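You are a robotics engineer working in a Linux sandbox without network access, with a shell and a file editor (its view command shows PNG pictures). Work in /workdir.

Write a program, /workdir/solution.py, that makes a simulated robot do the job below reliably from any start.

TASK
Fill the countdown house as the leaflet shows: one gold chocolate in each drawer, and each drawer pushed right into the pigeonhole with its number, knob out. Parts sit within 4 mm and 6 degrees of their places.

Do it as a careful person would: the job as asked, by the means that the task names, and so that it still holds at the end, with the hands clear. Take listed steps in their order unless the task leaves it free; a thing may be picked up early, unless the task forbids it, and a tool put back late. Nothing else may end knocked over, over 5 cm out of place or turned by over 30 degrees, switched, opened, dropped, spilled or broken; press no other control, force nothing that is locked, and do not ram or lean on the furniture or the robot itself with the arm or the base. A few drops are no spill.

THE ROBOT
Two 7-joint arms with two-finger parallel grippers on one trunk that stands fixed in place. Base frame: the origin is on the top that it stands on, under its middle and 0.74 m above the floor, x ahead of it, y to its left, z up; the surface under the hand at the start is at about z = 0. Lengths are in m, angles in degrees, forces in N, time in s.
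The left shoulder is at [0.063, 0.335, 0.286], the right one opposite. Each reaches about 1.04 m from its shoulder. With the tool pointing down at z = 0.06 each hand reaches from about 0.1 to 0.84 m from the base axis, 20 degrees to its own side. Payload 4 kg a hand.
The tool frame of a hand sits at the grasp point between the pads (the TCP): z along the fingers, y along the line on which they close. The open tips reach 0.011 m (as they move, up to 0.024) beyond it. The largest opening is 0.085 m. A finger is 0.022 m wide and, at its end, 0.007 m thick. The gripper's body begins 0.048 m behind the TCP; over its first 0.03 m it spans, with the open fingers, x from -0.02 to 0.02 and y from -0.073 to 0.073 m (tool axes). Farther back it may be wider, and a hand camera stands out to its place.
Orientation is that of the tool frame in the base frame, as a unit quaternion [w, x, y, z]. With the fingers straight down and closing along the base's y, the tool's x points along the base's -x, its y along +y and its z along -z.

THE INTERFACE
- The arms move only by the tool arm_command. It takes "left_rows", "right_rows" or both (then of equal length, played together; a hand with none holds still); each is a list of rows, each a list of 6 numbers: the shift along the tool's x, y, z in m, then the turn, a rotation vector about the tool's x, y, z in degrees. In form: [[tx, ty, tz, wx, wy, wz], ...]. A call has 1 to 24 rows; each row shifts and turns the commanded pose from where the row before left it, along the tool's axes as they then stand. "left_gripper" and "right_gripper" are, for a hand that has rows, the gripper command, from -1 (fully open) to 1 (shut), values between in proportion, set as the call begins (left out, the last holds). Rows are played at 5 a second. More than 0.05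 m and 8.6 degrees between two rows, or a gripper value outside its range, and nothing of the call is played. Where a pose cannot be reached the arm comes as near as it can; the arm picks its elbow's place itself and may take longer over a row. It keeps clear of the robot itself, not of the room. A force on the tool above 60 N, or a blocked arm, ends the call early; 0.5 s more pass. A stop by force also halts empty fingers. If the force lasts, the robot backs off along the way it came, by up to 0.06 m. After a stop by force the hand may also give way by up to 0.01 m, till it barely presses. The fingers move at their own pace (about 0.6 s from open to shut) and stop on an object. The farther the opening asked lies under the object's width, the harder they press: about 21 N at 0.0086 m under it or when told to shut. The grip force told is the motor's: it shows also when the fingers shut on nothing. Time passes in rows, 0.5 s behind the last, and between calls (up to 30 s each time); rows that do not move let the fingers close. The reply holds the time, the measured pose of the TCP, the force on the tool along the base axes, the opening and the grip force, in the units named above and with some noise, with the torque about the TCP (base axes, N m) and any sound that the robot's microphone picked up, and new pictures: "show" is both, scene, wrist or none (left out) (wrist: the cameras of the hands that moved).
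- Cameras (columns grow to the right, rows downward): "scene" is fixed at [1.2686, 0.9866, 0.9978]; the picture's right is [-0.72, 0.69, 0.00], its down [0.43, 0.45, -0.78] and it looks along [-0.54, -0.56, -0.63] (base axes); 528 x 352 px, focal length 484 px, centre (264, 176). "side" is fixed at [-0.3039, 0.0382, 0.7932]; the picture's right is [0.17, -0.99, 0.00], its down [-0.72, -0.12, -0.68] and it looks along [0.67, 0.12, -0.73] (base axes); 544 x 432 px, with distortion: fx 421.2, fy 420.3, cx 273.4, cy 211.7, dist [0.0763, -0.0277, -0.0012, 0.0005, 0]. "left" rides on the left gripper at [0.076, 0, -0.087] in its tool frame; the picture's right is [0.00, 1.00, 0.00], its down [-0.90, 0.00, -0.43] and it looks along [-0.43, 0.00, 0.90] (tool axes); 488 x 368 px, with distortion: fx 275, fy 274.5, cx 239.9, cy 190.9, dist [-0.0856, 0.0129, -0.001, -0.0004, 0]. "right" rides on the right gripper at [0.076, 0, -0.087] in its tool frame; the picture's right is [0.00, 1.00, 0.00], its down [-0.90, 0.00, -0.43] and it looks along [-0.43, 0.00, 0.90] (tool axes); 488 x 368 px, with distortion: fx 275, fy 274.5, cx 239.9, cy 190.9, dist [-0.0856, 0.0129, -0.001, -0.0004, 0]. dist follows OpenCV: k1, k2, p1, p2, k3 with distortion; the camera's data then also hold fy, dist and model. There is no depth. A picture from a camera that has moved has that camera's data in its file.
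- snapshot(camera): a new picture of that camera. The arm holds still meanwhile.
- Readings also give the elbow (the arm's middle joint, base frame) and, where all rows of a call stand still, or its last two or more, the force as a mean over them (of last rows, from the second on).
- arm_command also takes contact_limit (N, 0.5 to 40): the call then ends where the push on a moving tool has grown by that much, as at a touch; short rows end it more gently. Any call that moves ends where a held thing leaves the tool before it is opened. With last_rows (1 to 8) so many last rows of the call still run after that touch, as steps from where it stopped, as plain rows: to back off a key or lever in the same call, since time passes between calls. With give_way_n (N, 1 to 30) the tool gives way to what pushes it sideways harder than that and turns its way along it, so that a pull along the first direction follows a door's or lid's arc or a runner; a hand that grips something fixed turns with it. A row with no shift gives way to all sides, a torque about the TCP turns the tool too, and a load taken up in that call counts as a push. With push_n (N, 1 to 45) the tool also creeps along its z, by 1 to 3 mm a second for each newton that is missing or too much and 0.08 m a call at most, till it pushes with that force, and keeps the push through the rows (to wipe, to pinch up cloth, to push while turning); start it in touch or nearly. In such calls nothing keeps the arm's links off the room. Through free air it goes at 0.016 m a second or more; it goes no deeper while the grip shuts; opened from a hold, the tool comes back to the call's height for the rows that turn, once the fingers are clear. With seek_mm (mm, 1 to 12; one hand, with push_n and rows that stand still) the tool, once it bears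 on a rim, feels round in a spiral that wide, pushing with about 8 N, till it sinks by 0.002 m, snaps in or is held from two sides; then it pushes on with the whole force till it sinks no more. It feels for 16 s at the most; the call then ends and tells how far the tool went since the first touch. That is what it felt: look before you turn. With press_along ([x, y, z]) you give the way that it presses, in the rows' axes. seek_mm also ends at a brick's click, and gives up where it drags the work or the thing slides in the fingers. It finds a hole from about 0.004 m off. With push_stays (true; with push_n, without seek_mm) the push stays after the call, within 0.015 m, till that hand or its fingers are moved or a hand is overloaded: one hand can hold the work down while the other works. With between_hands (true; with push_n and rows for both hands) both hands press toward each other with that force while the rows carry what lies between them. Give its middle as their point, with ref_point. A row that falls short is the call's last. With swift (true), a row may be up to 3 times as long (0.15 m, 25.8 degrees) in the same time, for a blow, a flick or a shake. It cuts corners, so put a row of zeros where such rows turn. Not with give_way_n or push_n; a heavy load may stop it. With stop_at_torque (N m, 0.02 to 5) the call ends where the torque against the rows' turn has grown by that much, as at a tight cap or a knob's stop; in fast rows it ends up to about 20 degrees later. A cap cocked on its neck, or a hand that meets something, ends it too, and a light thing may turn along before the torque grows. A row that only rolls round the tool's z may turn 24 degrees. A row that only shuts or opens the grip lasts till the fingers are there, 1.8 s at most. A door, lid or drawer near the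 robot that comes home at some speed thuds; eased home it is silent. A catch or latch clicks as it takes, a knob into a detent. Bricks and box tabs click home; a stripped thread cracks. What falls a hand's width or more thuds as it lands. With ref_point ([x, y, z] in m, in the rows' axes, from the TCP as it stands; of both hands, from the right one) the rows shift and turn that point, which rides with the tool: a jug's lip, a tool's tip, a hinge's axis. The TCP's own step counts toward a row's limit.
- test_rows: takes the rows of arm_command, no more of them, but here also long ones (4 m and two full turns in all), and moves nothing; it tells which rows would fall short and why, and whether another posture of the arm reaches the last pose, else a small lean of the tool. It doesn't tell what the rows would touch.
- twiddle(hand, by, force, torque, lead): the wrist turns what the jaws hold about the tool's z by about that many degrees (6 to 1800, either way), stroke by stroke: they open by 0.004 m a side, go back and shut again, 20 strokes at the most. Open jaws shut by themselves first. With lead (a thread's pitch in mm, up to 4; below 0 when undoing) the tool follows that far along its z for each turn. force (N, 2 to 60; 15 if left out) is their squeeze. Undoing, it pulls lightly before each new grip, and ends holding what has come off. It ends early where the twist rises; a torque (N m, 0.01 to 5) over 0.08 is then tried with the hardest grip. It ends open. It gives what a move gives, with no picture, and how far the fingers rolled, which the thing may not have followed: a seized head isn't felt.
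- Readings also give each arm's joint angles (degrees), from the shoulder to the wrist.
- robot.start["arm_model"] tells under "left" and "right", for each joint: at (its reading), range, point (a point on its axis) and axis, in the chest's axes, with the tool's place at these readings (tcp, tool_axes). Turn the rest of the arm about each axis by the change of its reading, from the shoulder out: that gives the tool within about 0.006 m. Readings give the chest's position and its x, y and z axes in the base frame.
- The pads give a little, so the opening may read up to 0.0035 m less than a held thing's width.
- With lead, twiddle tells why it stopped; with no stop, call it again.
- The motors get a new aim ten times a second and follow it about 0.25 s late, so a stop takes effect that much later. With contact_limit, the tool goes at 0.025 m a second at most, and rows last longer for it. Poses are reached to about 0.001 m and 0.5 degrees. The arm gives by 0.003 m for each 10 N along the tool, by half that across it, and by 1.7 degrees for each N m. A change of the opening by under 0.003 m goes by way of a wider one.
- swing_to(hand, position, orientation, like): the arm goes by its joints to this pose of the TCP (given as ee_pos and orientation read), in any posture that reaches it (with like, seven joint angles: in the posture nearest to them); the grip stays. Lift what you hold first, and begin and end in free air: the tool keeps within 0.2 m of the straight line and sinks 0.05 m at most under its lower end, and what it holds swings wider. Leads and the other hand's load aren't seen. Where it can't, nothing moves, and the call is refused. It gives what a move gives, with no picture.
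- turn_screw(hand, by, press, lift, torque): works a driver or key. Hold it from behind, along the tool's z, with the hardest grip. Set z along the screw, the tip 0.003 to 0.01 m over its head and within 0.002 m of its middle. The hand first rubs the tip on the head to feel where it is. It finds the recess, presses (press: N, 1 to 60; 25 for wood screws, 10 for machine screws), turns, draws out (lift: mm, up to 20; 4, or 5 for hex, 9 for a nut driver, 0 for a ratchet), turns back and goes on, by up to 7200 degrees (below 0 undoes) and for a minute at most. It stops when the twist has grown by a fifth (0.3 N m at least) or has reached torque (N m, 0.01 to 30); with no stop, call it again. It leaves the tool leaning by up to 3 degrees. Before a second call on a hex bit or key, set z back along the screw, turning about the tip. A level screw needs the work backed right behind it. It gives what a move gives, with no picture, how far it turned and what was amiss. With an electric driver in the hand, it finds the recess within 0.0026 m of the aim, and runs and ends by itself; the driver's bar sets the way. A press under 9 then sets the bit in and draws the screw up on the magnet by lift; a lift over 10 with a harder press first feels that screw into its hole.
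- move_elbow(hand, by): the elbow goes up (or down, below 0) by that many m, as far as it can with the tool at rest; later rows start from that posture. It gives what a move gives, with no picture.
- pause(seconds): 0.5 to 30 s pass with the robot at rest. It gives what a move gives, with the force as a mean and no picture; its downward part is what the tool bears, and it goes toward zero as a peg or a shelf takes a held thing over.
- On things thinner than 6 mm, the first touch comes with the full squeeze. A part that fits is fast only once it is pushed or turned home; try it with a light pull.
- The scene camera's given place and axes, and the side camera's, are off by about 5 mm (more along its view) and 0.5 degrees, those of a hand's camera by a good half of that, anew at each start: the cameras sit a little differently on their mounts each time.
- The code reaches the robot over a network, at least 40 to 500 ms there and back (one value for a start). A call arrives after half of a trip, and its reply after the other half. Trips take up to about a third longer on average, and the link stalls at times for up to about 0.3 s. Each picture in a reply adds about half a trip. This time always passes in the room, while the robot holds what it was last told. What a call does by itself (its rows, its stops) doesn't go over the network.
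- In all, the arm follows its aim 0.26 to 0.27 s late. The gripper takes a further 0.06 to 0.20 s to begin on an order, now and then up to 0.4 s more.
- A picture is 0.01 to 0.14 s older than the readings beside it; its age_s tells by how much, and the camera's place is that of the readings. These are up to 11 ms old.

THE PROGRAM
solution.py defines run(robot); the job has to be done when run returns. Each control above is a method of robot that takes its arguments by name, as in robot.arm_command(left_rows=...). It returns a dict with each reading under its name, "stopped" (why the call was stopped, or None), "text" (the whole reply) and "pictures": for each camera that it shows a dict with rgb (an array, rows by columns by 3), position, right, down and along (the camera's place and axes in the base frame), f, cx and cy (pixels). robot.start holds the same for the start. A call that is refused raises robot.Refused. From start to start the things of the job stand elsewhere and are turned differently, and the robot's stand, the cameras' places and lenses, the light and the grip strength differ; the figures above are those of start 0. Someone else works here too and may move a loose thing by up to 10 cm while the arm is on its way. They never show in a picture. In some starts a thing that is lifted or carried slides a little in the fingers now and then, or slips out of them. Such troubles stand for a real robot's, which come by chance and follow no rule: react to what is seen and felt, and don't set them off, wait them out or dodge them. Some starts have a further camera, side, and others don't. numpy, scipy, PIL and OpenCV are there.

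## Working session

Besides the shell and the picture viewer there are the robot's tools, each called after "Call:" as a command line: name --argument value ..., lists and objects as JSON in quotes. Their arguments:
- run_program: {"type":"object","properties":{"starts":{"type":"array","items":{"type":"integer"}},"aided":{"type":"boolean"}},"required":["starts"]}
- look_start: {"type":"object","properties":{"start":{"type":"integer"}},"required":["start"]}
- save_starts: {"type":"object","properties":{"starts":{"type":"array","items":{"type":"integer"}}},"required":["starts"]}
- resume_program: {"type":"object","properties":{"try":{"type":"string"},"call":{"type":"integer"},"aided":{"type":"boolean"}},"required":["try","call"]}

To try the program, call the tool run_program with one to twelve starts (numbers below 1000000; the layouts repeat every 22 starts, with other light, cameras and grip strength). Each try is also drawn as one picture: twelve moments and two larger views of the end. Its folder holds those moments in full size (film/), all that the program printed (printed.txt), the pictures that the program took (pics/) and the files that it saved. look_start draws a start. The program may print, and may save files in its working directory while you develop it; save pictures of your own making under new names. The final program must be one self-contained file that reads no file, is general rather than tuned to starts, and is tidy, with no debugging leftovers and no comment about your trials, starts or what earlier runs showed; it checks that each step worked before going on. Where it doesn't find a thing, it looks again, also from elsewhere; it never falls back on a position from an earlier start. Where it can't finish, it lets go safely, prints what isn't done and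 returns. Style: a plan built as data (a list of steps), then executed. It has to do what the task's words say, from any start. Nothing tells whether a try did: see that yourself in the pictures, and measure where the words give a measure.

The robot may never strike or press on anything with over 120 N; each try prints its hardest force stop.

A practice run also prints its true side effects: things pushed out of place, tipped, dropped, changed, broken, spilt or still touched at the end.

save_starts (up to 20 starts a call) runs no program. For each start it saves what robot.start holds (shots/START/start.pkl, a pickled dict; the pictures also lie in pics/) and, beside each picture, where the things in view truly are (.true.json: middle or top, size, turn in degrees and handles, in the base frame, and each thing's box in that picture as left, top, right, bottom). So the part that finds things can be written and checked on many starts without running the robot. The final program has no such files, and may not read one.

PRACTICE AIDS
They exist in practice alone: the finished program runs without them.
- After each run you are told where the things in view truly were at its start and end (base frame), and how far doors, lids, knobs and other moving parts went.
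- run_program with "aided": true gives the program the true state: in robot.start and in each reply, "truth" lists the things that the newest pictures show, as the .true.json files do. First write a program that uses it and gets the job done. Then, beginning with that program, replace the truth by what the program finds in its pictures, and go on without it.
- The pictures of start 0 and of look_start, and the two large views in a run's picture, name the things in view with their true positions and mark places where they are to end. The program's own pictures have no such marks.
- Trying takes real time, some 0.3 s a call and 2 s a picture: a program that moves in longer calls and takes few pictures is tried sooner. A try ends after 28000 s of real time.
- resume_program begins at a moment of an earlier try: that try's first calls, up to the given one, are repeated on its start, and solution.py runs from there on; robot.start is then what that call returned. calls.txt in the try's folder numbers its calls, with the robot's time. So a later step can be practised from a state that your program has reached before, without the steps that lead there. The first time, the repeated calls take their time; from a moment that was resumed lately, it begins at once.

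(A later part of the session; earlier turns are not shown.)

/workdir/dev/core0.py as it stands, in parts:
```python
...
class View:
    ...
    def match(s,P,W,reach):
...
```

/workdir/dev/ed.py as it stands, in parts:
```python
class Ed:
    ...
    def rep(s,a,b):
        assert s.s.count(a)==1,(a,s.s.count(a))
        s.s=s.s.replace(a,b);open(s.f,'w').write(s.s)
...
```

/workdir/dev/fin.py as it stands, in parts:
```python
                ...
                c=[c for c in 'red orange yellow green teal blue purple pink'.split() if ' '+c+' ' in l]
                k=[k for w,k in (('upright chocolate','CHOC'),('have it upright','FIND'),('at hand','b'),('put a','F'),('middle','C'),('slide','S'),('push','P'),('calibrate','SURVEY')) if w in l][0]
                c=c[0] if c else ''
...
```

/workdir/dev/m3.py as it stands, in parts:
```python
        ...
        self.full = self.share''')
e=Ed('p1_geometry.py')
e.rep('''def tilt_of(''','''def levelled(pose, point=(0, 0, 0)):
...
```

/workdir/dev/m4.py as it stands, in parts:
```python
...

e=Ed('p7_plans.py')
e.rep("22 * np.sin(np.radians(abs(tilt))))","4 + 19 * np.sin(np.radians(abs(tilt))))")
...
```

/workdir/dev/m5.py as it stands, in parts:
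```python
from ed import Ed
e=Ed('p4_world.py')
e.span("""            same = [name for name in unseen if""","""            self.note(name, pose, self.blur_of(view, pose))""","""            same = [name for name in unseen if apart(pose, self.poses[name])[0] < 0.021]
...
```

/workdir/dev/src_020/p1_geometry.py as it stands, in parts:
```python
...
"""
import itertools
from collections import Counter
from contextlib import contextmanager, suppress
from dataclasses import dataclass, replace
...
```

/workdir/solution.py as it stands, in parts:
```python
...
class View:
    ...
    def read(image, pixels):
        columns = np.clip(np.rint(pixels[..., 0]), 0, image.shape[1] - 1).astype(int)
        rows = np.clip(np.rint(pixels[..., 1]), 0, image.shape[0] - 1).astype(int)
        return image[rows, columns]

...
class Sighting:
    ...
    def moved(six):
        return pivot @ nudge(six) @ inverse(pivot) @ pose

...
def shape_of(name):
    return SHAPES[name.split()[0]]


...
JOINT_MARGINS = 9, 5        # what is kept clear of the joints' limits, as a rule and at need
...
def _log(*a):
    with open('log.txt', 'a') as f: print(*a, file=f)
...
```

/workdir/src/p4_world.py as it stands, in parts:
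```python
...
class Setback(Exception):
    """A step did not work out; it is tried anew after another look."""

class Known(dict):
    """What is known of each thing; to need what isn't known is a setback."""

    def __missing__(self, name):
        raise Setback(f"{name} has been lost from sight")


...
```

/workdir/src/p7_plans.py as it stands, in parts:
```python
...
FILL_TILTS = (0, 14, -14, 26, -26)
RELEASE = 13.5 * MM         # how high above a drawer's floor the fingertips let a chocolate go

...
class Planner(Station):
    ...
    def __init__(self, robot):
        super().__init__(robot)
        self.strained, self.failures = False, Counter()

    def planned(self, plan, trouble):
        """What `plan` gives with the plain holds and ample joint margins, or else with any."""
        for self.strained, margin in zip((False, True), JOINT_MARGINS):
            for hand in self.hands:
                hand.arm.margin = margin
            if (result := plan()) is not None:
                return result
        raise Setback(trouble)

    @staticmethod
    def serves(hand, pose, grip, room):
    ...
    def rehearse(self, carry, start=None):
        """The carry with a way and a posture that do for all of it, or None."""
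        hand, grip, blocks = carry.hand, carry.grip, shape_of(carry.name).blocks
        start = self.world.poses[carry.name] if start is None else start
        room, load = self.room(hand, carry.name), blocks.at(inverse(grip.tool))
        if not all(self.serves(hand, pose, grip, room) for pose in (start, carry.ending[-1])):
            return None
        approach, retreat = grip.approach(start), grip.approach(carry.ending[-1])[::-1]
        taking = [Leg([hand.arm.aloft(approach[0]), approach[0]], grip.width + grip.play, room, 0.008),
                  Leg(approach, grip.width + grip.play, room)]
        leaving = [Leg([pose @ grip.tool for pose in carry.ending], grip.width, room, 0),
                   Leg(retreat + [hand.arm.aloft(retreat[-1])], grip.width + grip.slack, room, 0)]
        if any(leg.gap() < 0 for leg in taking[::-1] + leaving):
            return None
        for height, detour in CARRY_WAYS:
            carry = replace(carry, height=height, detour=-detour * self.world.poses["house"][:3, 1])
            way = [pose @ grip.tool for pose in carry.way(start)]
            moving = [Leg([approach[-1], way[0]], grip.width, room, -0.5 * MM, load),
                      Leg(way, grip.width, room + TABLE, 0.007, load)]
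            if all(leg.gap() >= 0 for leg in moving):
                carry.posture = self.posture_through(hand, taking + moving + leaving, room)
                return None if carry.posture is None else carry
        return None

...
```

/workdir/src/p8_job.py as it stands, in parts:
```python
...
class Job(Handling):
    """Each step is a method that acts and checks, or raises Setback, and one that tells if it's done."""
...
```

```bash
cd /workdir; cat src/p8_job.py src/p9_run.py
```

```text
# ---------------------------------------------------------------- the steps

SEARCH_PLACES = [(0.35, 0.0), (0.6, -0.25), (0.6, 0.2), (0.2, 0.2), (0.35, -0.4), (0.4, 0.4)]
FLUSH = 2                   # millimetres that a drawer may stand out
ROUGHLY = 5                 # millimetres by which a picture may misjudge that


class Handling(Planner):
    """Finding things, taking them up and letting them go."""

    attempt = None          # the carry that the present step has begun

    def look_round(self):
        for camera in self.robot.start["pictures"]:
            if camera not in HANDS:
                self.world.observe(View(self.robot.snapshot(camera=camera)["pictures"][camera]),
                                   self.robot_blocks())

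    def seek(self, what, found):
        """Look from one place after another till `found` says so."""
        for aside, place in itertools.product((0, 60), SEARCH_PLACES):
            if found():
                return
            self.look_at(np.r_[place, 0], aside=aside)
        if not found():
            raise Setback(f"{what} can't be found")

    def locate(self, name):
        poses, blur = self.world.poses, self.world.blur
        if name in poses and blur[name] > 3 * MM:
            self.look_at(poses[name][:3, 3])
        self.seek(name, lambda: name in poses)

    def sight_house(self, view):
        """The house as a close picture shows it."""
        world, shape = self.world, SHAPES["house"]
        known, hiders = world.poses.get("house"), view.hiders + world.solids("house")
        if known is not None:
            front = known @ shift(0, HOUSE_FRONT * MM, HOLE_FLOORS[0] * MM)
            find = max((Find(view, shape, refine(view, shape, known, hiders, SNUG, front, guess), hiders)
                        for guess in (known, best_move(view, shape, known, 0.002, 4, hiders)[1])),
                       key=lambda find: find.merit)
            _log('house', _six(known, find.pose), find.support, find.share, find.paint)
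            if find.support > 0.55:
                level = levelled(find.pose, np.array([0, HOUSE_FRONT, HOLE_FLOORS[0]]) * MM)
                if find.support > 0.8 and apart(known, level)[0] > 2.5 * MM:
                    world.poses["house"] = level
                return find.pose
            world.blur["house"] = np.inf
        raise Setback("the house is no longer where it was")

    def sight_closely(self, hand, name):
        """Look at a thing that the hand is about to grip; how far it is from where it was thought."""
        world, last = self.world, self.world.poses[name]
        world.blur[name] = max(world.blur[name], MM)
        view = self.look(hand)
        if name in world.poses and not Find(view, shape_of(name), world.poses[name],
                                            view.hiders + world.solids(name)).holds(0.45, 0.3):
            world.blur[name] = np.inf
            if name not in COLOURS:
                world.forget(name)
            raise Setback(f"{name} isn't seen where it was")
        distance, angle = apart(last, world.poses[name])
        if distance > 0.02 or angle > (10 if name in COLOURS else 25):
            raise Setback(f"{name} is no longer where it was")
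        return distance

    def take(self, carry):
        """Go to a thing, look, grip it and carry it to the pose for the look at its goal."""
        hand, name, grip, world = carry.hand, carry.name, carry.grip, self.world
        self.attempt, opening = carry, grip.width + grip.play
        checked = name in world.filled, world.centred(name)
        self.swing(hand, hand.arm.aloft(grip.approach(world.poses[name])[0]), carry.posture)
        for _ in range(3):
            hand.move(grip.approach(world.poses[name])[0], opening=opening)
            if self.sight_closely(hand, name) < 0.004:
                break
        if checked != (name in world.filled, world.centred(name)):
            raise Setback(f"the {name} drawer's contents aren't as they were")
        carry.start = world.poses[name]
        _, near, grasp = grip.approach(carry.start)
        if Leg([hand.pose, near, grasp], opening, self.room(hand, name), 0.5 * MM).gap() < 0:
            raise Setback(f"the fingers have no room at {name}")
        hand.move(near, grasp, touch=4)
        hand.grip(grip.width - grip.squeeze)
        if not hand.holds(grip):
            hand.grip(opening)
            raise Setback(f"the grip on {name} failed")
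        world.forget(name)
        hand.carry, hand.trail = carry, []
        hand.move(*[pose @ grip.tool for pose in carry.way(carry.start)], stride=0.025)

    def reach_out(self, hand, grip, way, posture):
        """Bring an empty hand to the first pose of a way, and look."""
        if posture is not None:
            self.swing(hand, hand.arm.aloft(way[0]), posture)
        hand.move(way[0], opening=max(grip.width, MM))
        return self.look(hand)

    def look_past(self, carry, tool):
        """Look with a thing in the hand, and make sure that it still is there."""
        hand = carry.hand
        load = shape_of(carry.name).blocks.at(hand.pose @ inverse(tool)).grown(0.007)
        view = self.look(hand, carry.name, load)
        if not hand.holds(carry.grip):
            raise Setback(f"{carry.name} has left the fingers")
        return view

    def held(self, carry, tool):
        """Look at the thing in the hand; the tool's pose in its frame, and the view."""
        hand, shape = carry.hand, shape_of(carry.name)
        view = self.look_past(carry, tool)
        expected = hand.pose @ inverse(tool)
        if Sighting(view, shape, expected, 1.5).share < 0.25:
            return tool, view
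        find = find_held(view, shape, expected, hand.pose)
        _log('held', _six(expected, find.pose), find.support, find.share, find.paint)
        distance, angle = apart(find.pose @ carry.grip.tool, hand.pose)
        if find.support < 0.6 or distance > 9 * MM or angle > 12:
            raise Setback(f"{carry.name} has slid in the fingers")
        return inverse(find.pose) @ hand.pose, view

    def need_room(self, carry, tool, poses, load=NOTHING):
        """Make sure that the hand, holding the thing as it now does, gets through these poses."""
        way = [pose @ tool for pose in poses]
        if Leg(way, carry.grip.width, self.room(carry.hand), -1.5 * MM, load).gap() < 0:
            raise Setback(f"there is no room to set {carry.name} down")

    def leave(self, hand):
        """Let go, draw back and look."""
        grip, hand.carry = hand.carry.grip, None
        hand.grip(grip.width + max(grip.slack, 0.008))
        hand.move(*grip.approach(hand.pose @ inverse(grip.tool))[1::-1], stride=0.02)
        return self.look(hand)

    def leave_inside(self, hand, grip, lead):
        """Let go within a drawer: open up to its walls, narrow the fingers to get out, and look."""
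        hand.carry = None
        for _ in range(4):
            hand.grip(grip.width + 0.004)
            hand.move(raised(hand.pose, 0.002))
            hand.grip(grip.width)
            if hand.squeeze < 0.5:
                break
        hand.move(raised(hand.pose, 0.045), lead, stride=0.015)
        self.look(hand)

    def set_down(self, carry):
        """Take a thing to another place on the table."""
        hand, tool, goal = carry.hand, carry.grip.tool, carry.ending[-1]
        self.take(carry)
        self.look_past(carry, tool)
        self.need_room(carry, tool, carry.ending, shape_of(carry.name).blocks.at(inverse(tool)).grown(0.005))
        hand.move(*[pose @ tool for pose in carry.ending[:-1] + [raised(goal, 0.01)]], stride=0.02)
        hand.glide([raised(goal, -0.002) @ tool], 0.002, touch=2)
        if carry.name in COLOURS and upright(goal):
            self.world.note(carry.name, levelled(goal), 2 * MM)
        self.leave(hand)

    def put_back(self, hand):
        """Take a held thing back along the way that it came."""
        carry, (grasp, *way) = hand.carry, hand.trail
        hand.glide([pose for pose in way[::-1] if apart(pose, grasp)[0] > 0.015], 0.025)
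        hand.glide([grasp], 0.004, touch=2)
        if hand.holds(carry.grip):
            self.world.note(carry.name, carry.start, 2 * MM)
            self.leave(hand)

    def recover(self):
        """Put back what a hand still holds, draw the hands clear and see how things stand."""
        self.world.staged.clear()
        if self.attempt:
            self.failures[self.attempt.kind] += 1
        for hand in self.hands:
            if hand.carry and hand.holds(hand.carry.grip):
                self.put_back(hand)
            lost, hand.carry, place = hand.carry, None, hand.pose[:3, 3] * (1, 1, 0)
            self.rise(hand)
            if lost:
                self.world.filled.pop(lost.name, None)
                self.world.fallen.add(lost.name)
                self.look_at(place, 0.33)
            elif hand is self.busy:
                self.look(hand)


class Job(Handling):
    """Each step is a method that acts and checks, or raises Setback, and one that tells if it's done."""

    def __init__(self, robot):
        super().__init__(robot)
        self.fetched, self.surveyed, self.inspected = set(), False, False
        self.lost_motion = MM       # by how much a chocolate falls behind the fingers that draw it

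    def survey(self):
        world = self.world
        for hand in self.hands:
            self.park(hand)
        self.look_round()
        self.seek("the house or the leaflet", lambda: {"house", "leaflet"} <= set(world.poses))
        self.choose_parks()
        for hand in self.hands[::-1]:
            if hand.mount is None:
                self.calibrate(hand)
        self.locate("house")
        for name in COLOURS:
            if name not in world.housed:
                with suppress(Setback):
                    self.locate(name)
        self.surveyed = True

    def is_surveyed(self):
        return self.surveyed and "house" in self.world.poses and self.world.blur["house"] < np.inf

    def stand_up(self, name):
        carry = self.planned(lambda: self.plan_righting(name), f"no hand can set {name} upright")
        self.world.filled.pop(name, None)
        self.set_down(carry)
        self.look_at(carry.ending[-1][:3, 3], 0.24)

    def find_drawer(self, colour):
        if colour not in self.world.poses:
            self.world.fallen.add(colour)
        self.locate(colour)
        if not upright(self.world.poses[colour]):
            self.stand_up(colour)

    def has_drawer(self, colour):
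        poses = self.world.poses
        return colour in self.world.housed or (colour in poses and upright(poses[colour]))

    def find_chocolate(self, colour):
        world = self.world
        if not world.chocolates():
            self.look_at(world.poses[colour][:3, 3], 0.28)
            self.seek("a chocolate", lambda: colour in world.filled or world.chocolates())
        if not self.has_chocolate(colour):
            self.stand_up(min(world.chocolates(), key=lambda name: sum(
                count for kind, count in self.failures.items() if kind[0] == name)))

    def has_chocolate(self, colour):
        return colour in self.world.filled or bool(self.world.good_chocolates())

    def bring(self, colour):
        """See that a drawer stands with room to work at it, and if need be nearer the house."""
        carry = self.planned(lambda: self.plan_staging(colour, colour in self.fetched),
                             f"the {colour} drawer can't be fetched")
        if carry:
            self.set_down(carry)
            self.fetched.add(carry.name)
        else:
            self.world.staged[colour] = self.world.poses[colour]

    def is_handy(self, colour):
        world = self.world
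        return colour in world.housed or (colour in world.poses and colour in world.staged and np.less(
            apart(world.poses[colour], world.staged[colour]), (0.01, 8)).all())

    def fill(self, colour):
        world, drawer = self.world, self.world.poses[colour]
        carry = self.planned(lambda: self.plan_fill(colour, drawer),
                             f"no chocolate can be brought to the {colour} drawer")
        hand, grip = carry.hand, carry.grip
        self.take(carry)
        tool, _ = self.held(carry, grip.tool)
        tool = raised(tool, (grip.tool - tool)[2, 3])
        if not self.is_handy(colour) or colour in world.filled:
            raise Setback(f"the {colour} drawer isn't as it was")
        lead, above, low = [world.poses[colour] @ inverse(drawer) @ pose for pose in carry.ending]
        self.need_room(carry, tool, [above, low])
        hand.move(above @ tool)
        hand.move(raised(above, -0.005) @ tool)
        hand.glide([low @ tool], 0.004, touch=2)
        _log('release', _six(world.poses[colour] @ CHOCOLATE_PLACE, hand.pose @ inverse(tool)))
        if hand.holds(grip) and apart(hand.pose, low @ tool)[0] > 0.01:
            raise Setback(f"the fingers met the rim of the {colour} drawer")
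        self.leave_inside(hand, grip, lead @ tool)
        _log('filled', colour in world.filled and world.off_centre(colour) * 1000)
        if colour not in world.filled:
            raise Setback(f"no chocolate is seen in the {colour} drawer")

    def is_filled(self, colour):
        return colour in self.world.filled

    def centre(self, colour):
        """Press lightly on the chocolate's dome and draw it to the middle of its drawer."""
        world, offset = self.world, self.world.off_centre(colour)
        hand, grip, way, posture = self.planned(lambda: self.plan_centring(colour),
                                                f"no hand can reach into the {colour} drawer")
        self.reach_out(hand, grip, way, posture)
        if (not self.is_handy(colour) or not self.is_filled(colour) or self.is_centred(colour)
                or np.linalg.norm(world.off_centre(colour) - offset) > 2 * MM):
            return
        place, offset = world.poses[colour] @ CHOCOLATE_PLACE, world.off_centre(colour)
        dome = place @ grip.tool
        hand.move(raised(dome, 0.042))
        hand.move(raised(dome, 0.025))
        hand.glide([raised(dome, -MM)], 0.002, touch=2)
        _log('pinch', (hand.pose - dome)[2, 3] * 1000, grip.width * 1000, offset * 1000)
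        if (hand.pose - dome)[2, 3] < 5 * MM:
            hand.glide([hand.pose], press=3)
            drag = -offset - unit(offset) * self.lost_motion
            hand.glide([shift(*place[:3, :3] @ drag) @ hand.pose], 0.002, press=3)
        world.filled[colour].doubt = np.inf
        hand.move(raised(hand.pose, 0.045), way[0], stride=0.015)
        self.look(hand)
        self.lost_motion = np.clip(self.lost_motion + world.off_centre(colour) @ unit(offset), 0, 4 * MM)
        _log('centred', self.lost_motion * 1000, colour in world.filled and world.off_centre(colour) * 1000)

    def is_centred(self, colour):
        return self.world.centred(colour)

    def check_contents(self, colour, view, drawer):
        """Make sure that the chocolate has kept its place in a drawer that is being carried."""
        world, contents = self.world, Contents(view, drawer)
        _log('contents', contents.full, contents.share, (contents.pose - CHOCOLATE_PLACE)[:2, 3] * 1000)
        if contents.empty:
            del world.filled[colour]
            raise Setback(f"the {colour} drawer is empty")
        if contents.full and world.centred(colour) and apart(contents.pose, CHOCOLATE_PLACE)[0] > SHIFTED:
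            world.filled[colour] = contents
            raise Setback(f"the chocolate has slid in the {colour} drawer")

    def line_up(self, carry, tool, view):
        """Bring a held drawer squarely before its pigeonhole; that hole's pose, and the hold."""
        for _ in range(3):
            self.check_contents(carry.name, view, carry.hand.pose @ inverse(tool))
            hole = self.sight_house(view) @ pigeonhole(carry.name)
            _log('lined', _six(hole, carry.hand.pose @ inverse(tool)))
            self.need_room(carry, tool, carry.ending)
            distance, angle = apart(carry.hand.pose, in_hole(hole, 64, 3.5) @ tool)
            if distance < 1.2 * MM and angle < 0.6:
                break
            carry.hand.move(in_hole(hole, 64, 3.5) @ tool)
            tool, view = self.held(carry, tool)
        return hole, tool

    def slide_in(self, colour):
        world = self.world
        carry = self.planned(lambda: self.first(self.slides(colour)),
                             f"the {colour} drawer can't be taken to its pigeonhole")
        hand = carry.hand
        last = protrusion(world.hole(colour), carry.ending[-1])
        self.take(carry)
        tool, view = self.held(carry, carry.grip.tool)
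        for _ in range(3):
            hole, tool = self.line_up(carry, tool, view)
            for out, up, stride in ((50, 3.5, 3), (30, 2.5, 5), (last + 6, 1.5, 5),
                                    (last if last > 1 else -6, 1.5, 2)):
                if stopped := hand.glide([in_hole(hole, out, up) @ tool], stride * MM, touch=3):
                    break
            out = protrusion(hole, hand.pose @ inverse(tool))
            _log('depth', _six(hole, hand.pose @ inverse(tool)))
            if out < 29 or not hand.holds(carry.grip):
                break
            hand.move(in_hole(hole, 64, 3.5) @ tool, stride=0.01)
            tool, view = self.held(carry, tool)
        else:
            raise Setback(f"the {colour} drawer catches in its pigeonhole")
        slipped = not hand.holds(carry.grip)
        world.housed[colour] = out if stopped and not slipped else max(out, FLUSH + 1)
        if not self.gauge(colour, self.leave(hand)) and slipped:
            del world.housed[colour], world.filled[colour]
            raise Setback(f"the {colour} drawer has left the fingers")

    def is_housed(self, colour):
        return colour in self.world.housed

    def gauge(self, colour, view):
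        """Whether a picture shows a drawer in the house; it overrules a depth that was felt wrongly."""
        out = find_protrusion(view, colour, self.sight_house(view), view.hiders)
        _log('gauge', colour, out)
        if out is not None and abs(out - max(self.world.housed[colour], 0)) > ROUGHLY:
            self.world.housed[colour] = out
        return out is not None

    def push_home(self, colour):
        hand, grip, way, posture = self.planned(lambda: self.plan_push(colour),
                                                f"no hand can push the {colour} drawer home")
        known = self.world.hole(colour)
        hole = self.sight_house(self.reach_out(hand, grip, way, posture)) @ pigeonhole(colour)
        hand.move(hole @ inverse(known) @ way[1])
        stopped = (hand.glide([in_hole(hole, 5) @ grip.tool], 0.004, touch=4)
                   or hand.glide([in_hole(hole, -8) @ grip.tool], 0.002, touch=3))
        _log('pushed', _six(hole, hand.pose @ inverse(grip.tool)))
        out = protrusion(hole, hand.pose @ inverse(grip.tool))
        if stopped and out > -ROUGHLY:      # deeper than that, the fingers have missed the knob
            self.world.housed[colour] = max(out, 0)
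        hand.move(*way[1::-1])
        self.gauge(colour, self.look(hand))
        if not self.is_flush(colour):
            raise Setback(f"the {colour} drawer still stands out")

    def is_flush(self, colour):
        return self.world.housed.get(colour, np.inf) <= FLUSH

    def inspect(self):
        """Look at the house from the front, in case a drawer has been drawn out again."""
        house = self.world.poses["house"]
        target = apply(house, np.array([0, HOUSE_FRONT, HOLE_FLOORS[0]]) * MM)
        for hand in self.busy_first():
            if view := self.visit(hand, (looking(target, yaw_of(house) + 90 + angle, tilt, 0.3)
                                         for tilt in (50, 35, 65) for angle in (0, 25, -25, 50, -50))):
                for colour in self.world.housed:
                    self.gauge(colour, view)
                self.inspected = True
                return
        raise Setback("no hand can look at the front of the house")

    def is_inspected(self):
        return self.inspected


# ---------------------------------------------------------------- the plan

@dataclass(frozen=True)
class Step:
    aim: str
    act: Callable
    done: Callable
    tries: int = 8
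    vital: bool = True      # whether the later steps for its subject depend on it
    subject: tuple = ()


DRAWER_STEPS = [
    Step("find the {} drawer and have it upright", Job.find_drawer, Job.has_drawer),
    Step("find an upright chocolate for the {} drawer", Job.find_chocolate, Job.has_chocolate),
    Step("have the {} drawer at hand", Job.bring, Job.is_handy, tries=24),
    Step("put a chocolate into the {} drawer", Job.fill, Job.is_filled),
    Step("have the chocolate in the middle of the {} drawer", Job.centre, Job.is_centred, vital=False),
    Step("slide the {} drawer into its pigeonhole", Job.slide_in, Job.is_housed),
    Step("push the {} drawer right in", Job.push_home, Job.is_flush),
]
PLAN = [Step("find the things and calibrate the cameras", Job.survey, Job.is_surveyed)]
PLAN += [replace(step, aim=step.aim.format(colour), subject=(colour,))
         for colour in COLOURS for step in DRAWER_STEPS]
PLAN += [Step("look the house over", Job.inspect, Job.is_inspected, tries=2, vital=False)]


def run(robot):
    """Work at the first step that isn't done, as long as it has tries left."""
    job, tries = Job(robot), Counter()

    def open_steps():
        return [step for step in PLAN if not step.done(job, *step.subject)]

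    def next_step():
        blocked = set()
        for step in open_steps():
            if tries[step] < step.tries and not blocked & {(), step.subject}:
                return step
            if step.vital:
                blocked.add(step.subject)
        return None

    for step in iter(next_step, None):
        tries[step] += 1
        job.attempt = None
        try:
            _log('STEP', step.aim)
            step.act(job, *step.subject)
        except Setback as setback:
            print(f"Setback in the step to {step.aim}: {setback}")
            _log('SETBACK', setback)
            with suppress(Setback):
                job.recover()
    for hand in job.hands:
        with suppress(Setback):
            job.park(hand)
    for step in open_steps():
        print(f"Not done: {step.aim}")
```

```bash
cd /workdir; export OMP_NUM_THREADS=1; sed -i "s/('calibrate','SURVEY'))/('calibrate','SURVEY'),('over','INSPECT'))/" dev/fin.py; cat dev/mk.sh dev/debug.py dev/e11.py dev/rp.py dev/core.py dev/ed.py; for s in 12 14 15; do python dev/fin.py 022_start$s | sed -E 's/(b \[L[0-9]+ v[0-9]+ the [a-z]+ drawer can.t be fetched\] ){3,}/ b[cant fetch xN] /g' | cut -c1-600; done
```

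```text
#!/bin/bash
cd /workdir; cat src/p*.py "$@" > solution.py; python -m pyflakes solution.py 2>/dev/null; python -c "import ast;ast.parse(open('solution.py').read())"


# ---- development logging
import pickle as _pk, time as _tm
np.set_printoptions(suppress=True, linewidth=200, precision=1)
_N = [0]
def _six(a, b):
    return np.r_[(inverse(a) @ b)[:3, 3] * 1000, turn_between(a, b)]
def _log(*a):
    with open('log.txt', 'a') as f: print(*a, file=f)
def _plain(w):
    d = {k: dict(v) if isinstance(v, dict) else v for k, v in w.__dict__.items() if k != 'numbers'}
    d['filled'] = {k: dict(v.__dict__) for k, v in d['filled'].items()}
    return d
_oldview = Hand.view
def _view(self):
    r = self.robot.snapshot(camera=self.side); self.reading.update(r); p = r["pictures"][self.side]
    d = dict(p); d.update(cam=self.side, mount=self.mount, opening=self.opening, tool=self.pose, truth=r.get('truth'),
                          world=_plain(_W[0]) if _W else None,
                          last={k: v for k, v in self.reading.items() if k not in ('pictures', 'arm_model', 'text')})
    _pk.dump(d, open(f'p{_N[0]:03d}.pkl', 'wb')); _log('  view', _N[0], self.side); _N[0] += 1
    _T[:] = r.get('truth') or []
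    return View(p, np.eye(4) if self.mount is None else self.mount, self.opening)
Hand.view = _view
_W = []; _T = []; _C = [0]
_oldinit = World.__init__
def _init(self):
    _oldinit(self); _W[:] = [self]
World.__init__ = _init
_oldcall = Hand.call
def _call(self, control, **a):
    try:
        return _oldcall(self, control, **a)
    finally:
        r = self.reading
        _log(f"    {r['time_s']:.1f}s cpu {_tm.process_time():.0f}", self.side, 'swing' if 'like' in a else len(a[self.side + '_rows']), self.pose[:3, 3] * 1000, self.posture.round(),
             (self.posture - a['like']).round() if 'like' in a else '', 'open %.1f %.0fN' % (self.opening * 1000, r[self.side + '_grip_force']), r[self.side + '_force'], (r['stopped'] or '')[:90], [l for l in r.get('text', '').split('\n') if 'sound' in l or 'heard' in l] or '')
Hand.call = _call
_oldglide = Hand.glide
def _glide(self, poses, *a, **k):
    r = _oldglide(self, poses, *a, **k)
    with open('log.txt', 'a') as f: print('          err', _six(poses[-1], self.pose), k.get('touch', ''), file=f)
    return r
Hand.glide = _glide
def _true_offset(colour):
    d = [t for t in _T if t['name'].startswith(colour) and 'drawer' in t['name']]
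    if not d: return None
    T = on_table(*d[0]['centre'][:2], d[0]['yaw']) @ shift(y=-.0195, z=d[0]['centre'][2] - 0.021)
    o = [(apply(inverse(T), t['centre']) * 1000 - (0, 28.5, 0), t['tilt']) for t in _T if 'choc' in t['name']]
    return [x for x in o if np.abs(x[0][:2]).max() < 20]

# ---- forced drops
_rng = []; _drops = [0]
_g2 = Hand.glide
def _dropping(self, poses, stride=0.04, **k):
    if not _rng: _rng.append(np.random.default_rng(int(abs(self.robot.start['left_ee_pos'][0]) * 1e4) + int(self.robot.start['pictures']['scene']['rgb'].sum() % 1000)))
    if self.carry and not self.trail and stride == 0.025 and _drops[0] < 9 and _rng[0].random() < 0.33:
        steps = between([self.pose] + poses, 0.025); n = _rng[0].integers(1, len(steps))
        grip = self.carry.grip
        _g2(self, steps[:n], 0.026)
        _log('DROP', self.carry.name, self.pose[:3, 3] * 1000); _drops[0] += 1
        _g2(self, steps[n:n + 3], 0.026, opening=min(0.085, grip.width + 0.027))
        self.grip(max(0, grip.width - grip.squeeze))
        return 'forced drop'
    return _g2(self, poses, stride, **k)
Hand.glide = _dropping
exec(open('/workdir/dev/core.py').read())
class R: pass
def replay(run,k):
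    """A Job in the state that it had just before view k."""
    s=int(run.split('start')[1]);p=L(run,k);r=R()
    import os
    r.start=pickle.load(open(f'/workdir/shots/{s if os.path.exists(f"/workdir/shots/{s}") else s%22}/start.pkl','rb'))
    j=Job(r);j.hands[0].reading.update(p['last'])
    for n,v in p['world'].items():
        if isinstance(v,dict): getattr(j.world,n).update(v)
        else: setattr(j.world,n,v)
    for c,d in list(j.world.filled.items()):
        o=R();o.__dict__.update(d);j.world.filled[c]=o
    j.choose_parks()
    j.busy=j.hands[p['cam']=='right'];j.surveyed=True
    return j
import glob as _g,pickle,time,sys
sys.path.insert(0,'/workdir/dev')
for _f in sorted(_g.glob('/workdir/src/p*.py')): exec(compile(open(_f).read(),_f,'exec'))
from mont import mont
from tr import truth
np.set_printoptions(suppress=True,linewidth=170,precision=2)
_log=lambda *a:None;_six=lambda a,b:np.r_[(inverse(a)@b)[:3,3]*1000,turn_between(a,b)]
def L(run,k): return pickle.load(open(f'/workdir/runs/{run}/p{k:03d}.pkl','rb'))
def tpose(t):
    T=on_table(*t['centre'][:2],t['yaw'])
    return T@shift(y=-.0195) if 'drawer' in t['name'] else T
def draw(v,items,s=2):
    im=cv2.resize(v.image.astype(np.uint8)[...,::-1]*(0.6+0.4*v.clear[...,None]),None,fx=s,fy=s,interpolation=cv2.INTER_CUBIC).clip(0,255).astype(np.uint8)
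    for sh,T in items:
        P,W=sh.edges(apply(inverse(T),v.eye))
        for u in v.project(apply(T,P)): cv2.circle(im,tuple(((u+.5)*s-.5).round().astype(int)),1,(255,0,255),-1)
        for nm,P in sh.paints(apply(inverse(T),v.eye))[1:]:
            for u in v.project(apply(T,P)): cv2.circle(im,tuple(((u+.5)*s-.5).round().astype(int)),1,(255,255,0),-1)
    return im
def V(p,mount=None):
    m=mount if mount is not None else p.get('mount')
    return View(p,np.eye(4) if m is None else m,p['opening'])
def wdraw(v,poses,s=1.5,k=None):
    im=draw(v,[(shape_of(n),T) for n,T in poses.items()],s)
    if k is not None: cv2.putText(im,str(k),(8,24),0,0.8,(0,255,255),2)
    return im
class Ed:
    def __init__(s,f): s.f='/workdir/src/'+f;s.s=open(s.f).read()
    def rep(s,a,b):
        assert s.s.count(a)==1,(a,s.s.count(a))
        s.s=s.s.replace(a,b);open(s.f,'w').write(s.s)
    def span(s,a,b,new):
        i=s.s.index(a);j=len(s.s) if b is None else s.s.index(b,i)
        s.s=s.s[:i]+new+s.s[j:];open(s.f,'w').write(s.s)
022_start12 
  @0s/v0: SURVEY 
  red@187s/v12: b [L76 v13 forced drop] FIND [L87 v16 no hand can set red upright] FIND [L90 v17 no hand can set red upright] FIND [L93 v18 no hand can set red upright] FIND [L96 v19 no hand can set red upright] FIND [L99 v20 no hand can set red upright] FIND [L102 v21 no hand can set red upright] FIND [L105 v22 no hand can set red upright] FIND [L108 v23 no hand can set red upright] 
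  orange@239s/v24: b b F [L142 v29 there is no room to set chocolate 1 down]  b[cant fetch xN] 
  yellow@441s/v53: b b F S P 
  green@1239s/v66: b b F S P 
  teal@1381s/v78: b [L446 v79 forced drop] 
  red@1432s/v80: b b F S P 
  teal@1567s/v94: b F [L589 v95 forced drop] b F [L611 v97 forced drop] b F S [L662 v103 forced drop] b C C S 
  blue@1816s/v113: b b b F [L802 v120 forced drop] b F S P 
  purple@2014s/v130: b [L905 v131 forced drop] b [L926 v133 forced drop] b [L947 v135 forced drop] b b F S P 
  pink@2298s/v148: b b F S 
  @2440s/v158: INSPECT
022_start14 
  @0s/v0: SURVEY 
  red@179s/v12: b b F S [L125 v19 forced drop] b b C S [L188 v27 forced drop] b S P 
  orange@470s/v35: b b F S [L315 v42 forced drop] b C C C C C C C C S 
  yellow@759s/v62: b b F S P 
  green@910s/v74: b [L608 v75 forced drop] FIND [L615 v76 no hand can set green upright] FIND [L620 v77 no hand can set green upright] FIND [L623 v78 no hand can set green upright] FIND [L626 v79 no hand can set green upright] FIND [L629 v80 no hand can set green upright] FIND [L632 v81 no hand can set green upright] FIND [L635 v82 no hand can set green upright] FIND [L638 v83 no hand can set green upright] 
  teal@951s/v84: b [L653 v85 forced drop] b F S 
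  blue@1104s/v93: b b F S 
  purple@1220s/v103:  b[cant fetch xN] 
  pink@1236s/v127: b [L900 v128 forced drop] 
  purple@1583s/v129: FIND [L921 v141 purple can't be found] FIND [L928 v144 purple has been lost from sight] FIND [L936 v146 purple has been lost from sight] FIND [L942 v148 no hand can set purple upright] FIND [L945 v149 no hand can set purple upright] FIND [L948 v150 no hand can set purple upright] FIND [L951 v151 no hand can set purple upright] FIND [L954 v152 no hand can set purple upright] 
  pink@1724s/v153: b b F [L991 v157 forced drop] b F [L1013 v159 forced drop] b F S [L1063 v164 forced drop] FIND [L1070 v165 no hand can set pink upright] b [L1078 v167 the pink drawer's contents aren't as they were] b b C S 
  @2056s/v177: INSPECT
022_start15 
  @0s/v0: SURVEY 
  red@185s/v12: b [L76 v13 forced drop] b [L97 v15 forced drop] FIND [L108 v18 no hand can set red upright] FIND [L111 v19 no hand can set red upright] FIND [L114 v20 no hand can set red upright] FIND [L117 v21 no hand can set red upright] FIND [L120 v22 no hand can set red upright] FIND [L123 v23 no hand can set red upright] FIND [L126 v24 no hand can set red upright] FIND [L129 v25 no hand can set red upright] 
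  orange@278s/v26: b b F S 
  yellow@503s/v38: b [L242 v39 forced drop] FIND [L254 v41 yellow is no longer where it was] b b F [L292 v46 forced drop] b F [L314 v48 forced drop] b F [L336 v50 forced drop] b F C S P 
  green@826s/v64: b b F C S [L531 v72 forced drop] FIND [L543 v74 green has been lost from sight] FIND [L548 v75 no hand can set green upright] FIND [L551 v76 no hand can set green upright] FIND [L554 v77 no hand can set green upright] FIND [L557 v78 no hand can set green upright] FIND [L560 v79 no hand can set green upright] FIND [L563 v80 no hand can set green upright] FIND [L566 v81 no hand can set green upright] 
  teal@1003s/v82: b [L581 v83 forced drop] b F S [L631 v88 forced drop]  b[cant fetch xN] 
  blue@1162s/v112: b b F S 
  purple@1703s/v123: b b F S 
  green@1828s/v134: b C [L900 v134 no hand can reach into the green drawer] b C [L906 v135 no hand can reach into the green drawer] b C [L910 v136 no hand can reach into the green drawer] b C [L914 v137 no hand can reach into the green drawer] b C [L918 v138 no hand can reach into the green drawer] b C [L922 v139 no hand can reach into the green drawer] b C [L926 v140 no hand can reach into the green drawer] b S [L930 v141 the green drawer can't be taken to its pigeonhole] b S [L934 v142 the green drawer can't be taken to its pigeonhole] b S [L938 v143 the green drawer can't be taken to its pi
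  pink@1840s/v148: FIND b b F C S P 
  @2110s/v164: INSPECT
```

```bash
cd /workdir; export OMP_NUM_THREADS=1; cp -r src dev/src_022; cat > dev/m6.py <<'EOF'
from ed import Ed
e=Ed('p4_world.py')
e.rep('''class Known(dict):''','''class Impasse(Setback):
    """No way is found to do a step as things stand; it waits till something has been moved."""


class Known(dict):''')
e=Ed('p7_plans.py')
e.rep("        raise Setback(trouble)","        raise Impasse(trouble)")
e=Ed('p8_job.py')
e.rep("    attempt = None          # the carry that the present step has begun\n","    attempt = None          # the carry that the present step has begun\n    carries = 0             # how often a thing has been taken up\n")
e.rep("        hand.carry, hand.trail = carry, []\n","        hand.carry, hand.trail, self.carries = carry, [], self.carries + 1\n")
e=Ed('p9_run.py')
e.rep("job, tries = Job(robot), Counter()","job, tries, impasses = Job(robot), Counter(), Counter()")
e.rep("            if tries[step] < step.tries and not blocked & {(), step.subject}:","            if (tries[step] < step.tries and impasses[step, job.carries] < 2\n                    and not blocked & {(), step.subject}):")
e.rep("            _log('SETBACK', setback)\n","            _log('SETBACK', setback)\n            impasses[step, job.carries] += isinstance(setback, Impasse)\n")
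EOF
cd dev; PYTHONPATH=. python m6.py; cd ..
cat > dev/clean.sh <<'EOF'
#!/bin/bash
cd /workdir; cat src/p*.py | grep -v '^ *_log(' > solution.py; python -m pyflakes solution.py; python -c "import ast;ast.parse(open('solution.py').read())"; grep -n '_six\b\|_log' solution.py; wc -l solution.py
EOF
chmod +x dev/clean.sh; dev/clean.sh
python - <<'EOF'
import re,glob
for d in sorted(glob.glob('/workdir/runs/02[12]*')):
    last=0;gaps=[]
    for l in open(d+'/log.txt'):
        m=re.match(r'\s+([\d.]+)s cpu (\d+)',l)
        if m: c=int(m.group(2));gaps.append(c-last);last=c
    print(d[14:],last,sorted(gaps)[::-1][:12])
EOF
```

```text
2195 solution.py
021_start19 81 [27, 3, 3, 3, 2, 2, 2, 2, 2, 2, 2, 1]
021_start27 74 [7, 4, 3, 3, 2, 2, 2, 2, 2, 2, 2, 1]
021_start32 86 [7, 6, 3, 3, 2, 2, 2, 2, 2, 2, 2, 2]
021_start35 244 [125, 6, 5, 5, 5, 5, 4, 4, 4, 4, 4, 4]
021_start44 98 [10, 9, 5, 4, 3, 3, 3, 3, 3, 2, 2, 2]
021_start60 97 [6, 5, 5, 4, 3, 3, 3, 3, 3, 2, 2, 2]
022_start12 1152 [889, 120, 15, 8, 7, 7, 7, 7, 7, 4, 3, 3]
022_start14 487 [289, 33, 19, 13, 9, 8, 7, 5, 4, 3, 3, 3]
022_start15 992 [606, 116, 94, 31, 29, 9, 5, 4, 3, 3, 3, 3]
022_start17 155 [29, 16, 11, 10, 5, 4, 3, 3, 3, 2, 2, 2]
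022_start18 17141 [11357, 3554, 681, 599, 502, 199, 36, 30, 28, 19, 17, 5]
022_start20 6347 [2393, 2102, 805, 351, 106, 100, 51, 38, 28, 25, 24, 19]
python3.13: No module named pyflakes
```

```bash
cd /workdir; export OMP_NUM_THREADS=1; cat > dev/m7.py <<'EOF'
from ed import Ed
e=Ed('p1_geometry.py')
e.rep("import itertools\n","import itertools\nimport time\n")
e=Ed('p7_plans.py')
e.rep("RELEASE = 13.5","PATIENCE = 200              # seconds of computing for one plan\nRELEASE = 13.5")
e.rep("        self.strained, self.failures = False, Counter()\n","        self.strained, self.failures, self.deadline = False, Counter(), np.inf\n")
e.rep("""        for self.strained, margin in zip((False, True), JOINT_MARGINS):
            for hand in self.hands:
                hand.arm.margin = margin
            if (result := plan()) is not None:
                return result
""","""        for self.strained, margin in zip((False, True), JOINT_MARGINS):
            self.deadline = time.process_time() + PATIENCE / 2
            for hand in self.hands:
                hand.arm.margin = margin
            with suppress(TimeoutError):
                if (result := plan()) is not None:
                    return result
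""")
e.rep('''        hand, grip, blocks = carry.hand, carry.grip, shape_of(carry.name).blocks
''','''        if time.process_time() > self.deadline:
            raise TimeoutError
        hand, grip, blocks = carry.hand, carry.grip, shape_of(carry.name).blocks
''')
EOF
cd dev; PYTHONPATH=. python m7.py; cd ..; sed -i 's/python -m pyflakes solution.py; //' dev/clean.sh; dev/clean.sh
```

```text
2201 solution.py
```

Call:
run_program --starts '[101,102,103,104]' --aided false

```text
start 101: the program ran to its end; ended at 1375 s after 539 calls; force stops 0; side effects: none; picture: runs/023_start101/film.png
truly, at the start (base frame, m): countdown house middle [0.244, 0.042, 0.109], turned 69.0 degrees; red little drawer middle [0.414, -0.332, 0.021], turned 88.0 degrees; gold chocolate middle [0.391, 0.278, 0.015], turned 95.0 degrees; orange little drawer middle [0.545, -0.241, 0.021], turned 95.0 degrees; gold chocolate middle [0.386, 0.332, 0.015], turned 135.0 degrees; yellow little drawer middle [0.424, -0.12, 0.021], turned 70.0 degrees; gold chocolate middle [0.381, 0.385, 0.015], turned 175.0 degrees; green little drawer middle [0.545, -0.412, 0.021], turned 75.0 degrees; gold chocolate middle [0.376, 0.439, 0.015], turned -145.0 degrees; teal little drawer middle [0.539, -0.022, 0.021], turned 67.0 degrees; gold chocolate middle [0.335, 0.273, 0.015], turned -105.0 degrees; blue little drawer middle [0.431, -0.244, 0.021], turned 63.0 degrees; gold chocolate middle [0.33, 0.326, 0.015], turned -65.0 degrees; purple little drawer middle [0.529, -0.322, 0.021], turned 92.0 degrees; gold chocolate middle [0.325, 0.38, 0.015], turned -25.0 degrees; pink little drawer middle [0.435, -0.437, 0.021], turned 96.0 degrees
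truly, at the end (base frame, m): countdown house middle [0.245, 0.043, 0.109], turned 69.0 degrees; red little drawer middle [0.242, -0.049, 0.107], turned 69.0 degrees; gold chocolate middle [0.234, -0.045, 0.101], turned 95.0 degrees; orange little drawer middle [0.263, 0.004, 0.107], turned 69.0 degrees; gold chocolate middle [0.255, 0.007, 0.101], turned 132.0 degrees; yellow little drawer middle [0.284, 0.059, 0.107], turned 69.0 degrees; gold chocolate middle [0.297, 0.117, 0.101], turned 174.0 degrees; green little drawer middle [0.305, 0.114, 0.107], turned 69.0 degrees; gold chocolate middle [0.235, -0.044, 0.051], turned -76.0 degrees; teal little drawer middle [0.242, -0.049, 0.057], turned 69.0 degrees; gold chocolate middle [0.277, 0.064, 0.101], turned -32.0 degrees; blue little drawer middle [0.263, 0.005, 0.057], turned 69.0 degrees; gold chocolate middle [0.254, 0.007, 0.051], turned -63.0 degrees; purple little drawer middle [0.284, 0.058, 0.057], turned 69.0 degrees; gold chocolate middle [0.276, 0.061, 0.051], turned -27.0 degrees; pink little drawer middle [0.305, 0.113, 0.057], turned 69.0 degrees
Setback in the step to have the chocolate in the middle of the yellow drawer: stopped in row 3 (left hand): the held thing left the tool
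Setback in the step to slide the yellow drawer into its pigeonhole: stopped in row 12 (right hand): the arm was blocked (upper arm on something outside)
Setback in the step to slide the yellow drawer into its pigeonhole: stopped in row 12 (right hand): the arm was blocked (upper arm on something outside)
Setback in the step to slide the yellow drawer into its pigeonhole: stopped in row 3 (right hand): the force on the tool changed by as much as was asked

start 102: the program ran to its end; ended at 1441 s after 513 calls; force stops 0; side effects: none; picture: runs/023_start102/film.png
truly, at the start (base frame, m): countdown house middle [0.251, -0.123, 0.109], turned 124.0 degrees; red little drawer middle [0.599, -0.31, 0.021], turned 138.0 degrees; gold chocolate middle [0.284, 0.137, 0.015], turned 138.0 degrees; orange little drawer middle [0.614, -0.159, 0.021], turned 148.0 degrees; gold chocolate middle [0.244, 0.174, 0.015], turned 178.0 degrees; yellow little drawer middle [0.469, -0.042, 0.021], turned 165.0 degrees; gold chocolate middle [0.204, 0.21, 0.015], turned -142.0 degrees; green little drawer middle [0.742, -0.261, 0.021], turned 140.0 degrees; gold chocolate middle [0.164, 0.246, 0.015], turned -102.0 degrees; teal little drawer middle [0.585, -0.077, 0.021], turned 134.0 degrees; gold chocolate middle [0.247, 0.096, 0.015], turned -62.0 degrees; blue little drawer middle [0.475, -0.283, 0.021], turned 154.0 degrees; gold chocolate middle [0.207, 0.132, 0.015], turned -22.0 degrees; purple little drawer middle [0.664, -0.232, 0.021], turned 133.0 degrees; gold chocolate middle [0.167, 0.168, 0.015], turned 18.0 degrees; pink little drawer middle [0.688, -0.37, 0.021], turned 169.0 degrees
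truly, at the end (base frame, m): countdown house middle [0.251, -0.123, 0.109], turned 124.0 degrees; red little drawer middle [0.325, -0.179, 0.107], turned 124.0 degrees; gold chocolate middle [0.285, -0.135, 0.101], turned 103.0 degrees; orange little drawer middle [0.292, -0.13, 0.107], turned 124.0 degrees; gold chocolate middle [0.22, -0.037, 0.101], turned -180.0 degrees; yellow little drawer middle [0.26, -0.082, 0.107], turned 124.0 degrees; gold chocolate middle [0.319, -0.185, 0.051], turned -154.0 degrees; green little drawer middle [0.228, -0.034, 0.107], turned 124.0 degrees; gold chocolate middle [0.221, -0.039, 0.051], turned -102.0 degrees; teal little drawer middle [0.325, -0.178, 0.057], turned 124.0 degrees; gold chocolate middle [0.318, -0.185, 0.101], turned -65.0 degrees; blue little drawer middle [0.293, -0.131, 0.057], turned 124.0 degrees; gold chocolate middle [0.254, -0.087, 0.101], turned 13.0 degrees; purple little drawer middle [0.261, -0.083, 0.057], turned 124.0 degrees; gold chocolate middle [0.287, -0.136, 0.051], turned 53.0 degrees; pink little drawer middle [0.228, -0.034, 0.057], turned 123.0 degrees
Setback in the step to push the yellow drawer right in: the yellow drawer still stands out
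Setback in the step to push the yellow drawer right in: the yellow drawer still stands out
Setback in the step to slide the teal drawer into its pigeonhole: stopped in row 9 (left hand): the held thing left the tool

start 103: the program ran to its end; ended at 1541 s after 581 calls; force stops 0; side effects: none; picture: runs/023_start103/film.png
truly, at the start (base frame, m): countdown house middle [0.212, -0.129, 0.109], turned 152.0 degrees; red little drawer middle [0.591, -0.312, 0.021], turned 127.0 degrees; gold chocolate middle [0.321, 0.062, 0.015], turned 127.0 degrees; orange little drawer middle [0.63, -0.142, 0.021], turned 123.0 degrees; gold chocolate middle [0.289, 0.105, 0.015], turned 167.0 degrees; yellow little drawer middle [0.459, -0.164, 0.021], turned 111.0 degrees; gold chocolate middle [0.257, 0.148, 0.015], turned -153.0 degrees; green little drawer middle [0.717, -0.409, 0.021], turned 123.0 degrees; gold chocolate middle [0.224, 0.192, 0.015], turned -113.0 degrees; teal little drawer middle [0.489, -0.005, 0.021], turned 109.0 degrees; gold chocolate middle [0.276, 0.028, 0.015], turned -73.0 degrees; blue little drawer middle [0.496, -0.262, 0.021], turned 111.0 degrees; gold chocolate middle [0.244, 0.072, 0.015], turned -33.0 degrees; purple little drawer middle [0.679, -0.232, 0.021], turned 150.0 degrees; gold chocolate middle [0.212, 0.115, 0.015], turned 7.0 degrees; pink little drawer middle [0.65, -0.361, 0.021], turned 139.0 degrees
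truly, at the end (base frame, m): countdown house middle [0.212, -0.129, 0.109], turned 152.0 degrees; red little drawer middle [0.304, -0.143, 0.107], turned 152.0 degrees; orange little drawer middle [0.252, -0.115, 0.107], turned 152.0 degrees; yellow little drawer middle [0.202, -0.088, 0.107], turned 152.0 degrees; green little drawer middle [0.149, -0.061, 0.107], turned 152.0 degrees; teal little drawer middle [0.304, -0.142, 0.057], turned 151.0 degrees; blue little drawer middle [0.253, -0.115, 0.057], turned 152.0 degrees; purple little drawer middle [0.201, -0.088, 0.057], turned 153.0 degrees; pink little drawer middle [0.15, -0.061, 0.057], turned 152.0 degrees; gold chocolate middle [0.146, -0.068, 0.051], turned 45.0 degrees; countdown leaflet middle [0.408, -0.495, 0.133], turned 153.0 degrees
Setback in the step to slide the green drawer into its pigeonhole: the house is no longer where it was
Setback in the step to slide the blue drawer into its pigeonhole: the blue drawer catches in its pigeonhole
Setback in the step to slide the pink drawer into its pigeonhole: the house is no longer where it was

start 104: the program ran to its end; ended at 1577 s after 596 calls; force stops 0; side effects: none; picture: runs/023_start104/film.png
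truly, at the start (base frame, m): countdown house middle [0.363, 0.083, 0.109], turned -173.0 degrees; red little drawer middle [0.731, 0.127, 0.021], turned 164.0 degrees; gold chocolate middle [0.132, 0.195, 0.015], turned 176.0 degrees; orange little drawer middle [0.624, 0.322, 0.021], turned 179.0 degrees; gold chocolate middle [0.078, 0.199, 0.015], turned -144.0 degrees; yellow little drawer middle [0.446, 0.306, 0.021], turned -156.0 degrees; gold chocolate middle [0.024, 0.204, 0.015], turned -104.0 degrees; green little drawer middle [0.825, 0.354, 0.021], turned 161.0 degrees; gold chocolate middle [-0.029, 0.208, 0.015], turned -64.0 degrees; teal little drawer middle [0.549, 0.238, 0.021], turned 170.0 degrees; gold chocolate middle [0.128, 0.14, 0.015], turned -24.0 degrees; blue little drawer middle [0.639, 0.15, 0.021], turned -170.0 degrees; gold chocolate middle [0.074, 0.144, 0.015], turned 16.0 degrees; purple little drawer middle [0.753, 0.237, 0.021], turned -179.0 degrees; gold chocolate middle [0.02, 0.148, 0.015], turned 56.0 degrees; pink little drawer middle [0.848, 0.199, 0.021], turned -155.0 degrees
truly, at the end (base frame, m): countdown house middle [0.363, 0.082, 0.109], turned -173.0 degrees; red little drawer middle [0.446, 0.124, 0.107], turned -173.0 degrees; gold chocolate middle [0.447, 0.114, 0.101], turned 177.0 degrees; orange little drawer middle [0.388, 0.117, 0.107], turned -173.0 degrees; gold chocolate middle [0.333, 0.101, 0.101], turned -163.0 degrees; yellow little drawer middle [0.331, 0.11, 0.107], turned -173.0 degrees; gold chocolate middle [0.275, 0.089, 0.101], turned -119.0 degrees; green little drawer middle [0.273, 0.103, 0.107], turned -173.0 degrees; gold chocolate middle [0.449, 0.115, 0.051], turned -64.0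 degrees; teal little drawer middle [0.446, 0.124, 0.057], turned -173.0 degrees; gold chocolate middle [0.388, 0.108, 0.101], turned -21.0 degrees; blue little drawer middle [0.389, 0.117, 0.057], turned -174.0 degrees; gold chocolate middle [0.274, 0.093, 0.051], turned -63.0 degrees; purple little drawer middle [0.331, 0.11, 0.057], turned -173.0 degrees; gold chocolate middle [0.331, 0.1, 0.051], turned 96.0 degrees; pink little drawer middle [0.273, 0.103, 0.057], turned -173.0 degrees
Setback in the step to slide the green drawer into its pigeonhole: stopped in row 9 (left hand): the held thing left the tool
Not done: have the chocolate in the middle of the green drawer
```

```bash
cd /workdir; ls runs/023_start101 runs/023_start101/film; ls runs/023_start101/pics | wc -l; grep -n -i "blocked\|left the tool" runs/023_start10[14]/calls.txt | cut -c1-260; head -5 runs/023_start101/calls.txt | cut -c1-300; df -h /workdir | tail -1
```

```text
runs/023_start101:
calls.txt
film
film.png
pics
printed.txt
solution.py

runs/023_start101/film:
00_0s.png
01_40s.png
02_83s.png
03_147s.png
04_233s.png
05_328s.png
06_462s.png
07_648s.png
08_892s.png
09_1046s.png
10_1223s.png
11_1375s.png
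250
1 8.3 s swing_to
2 16.2 s swing_to
3 16.4 s snapshot
4 19.1 s snapshot
5 27.9 s swing_to
/dev/vda        252G  4.1G   78G   6% /
```

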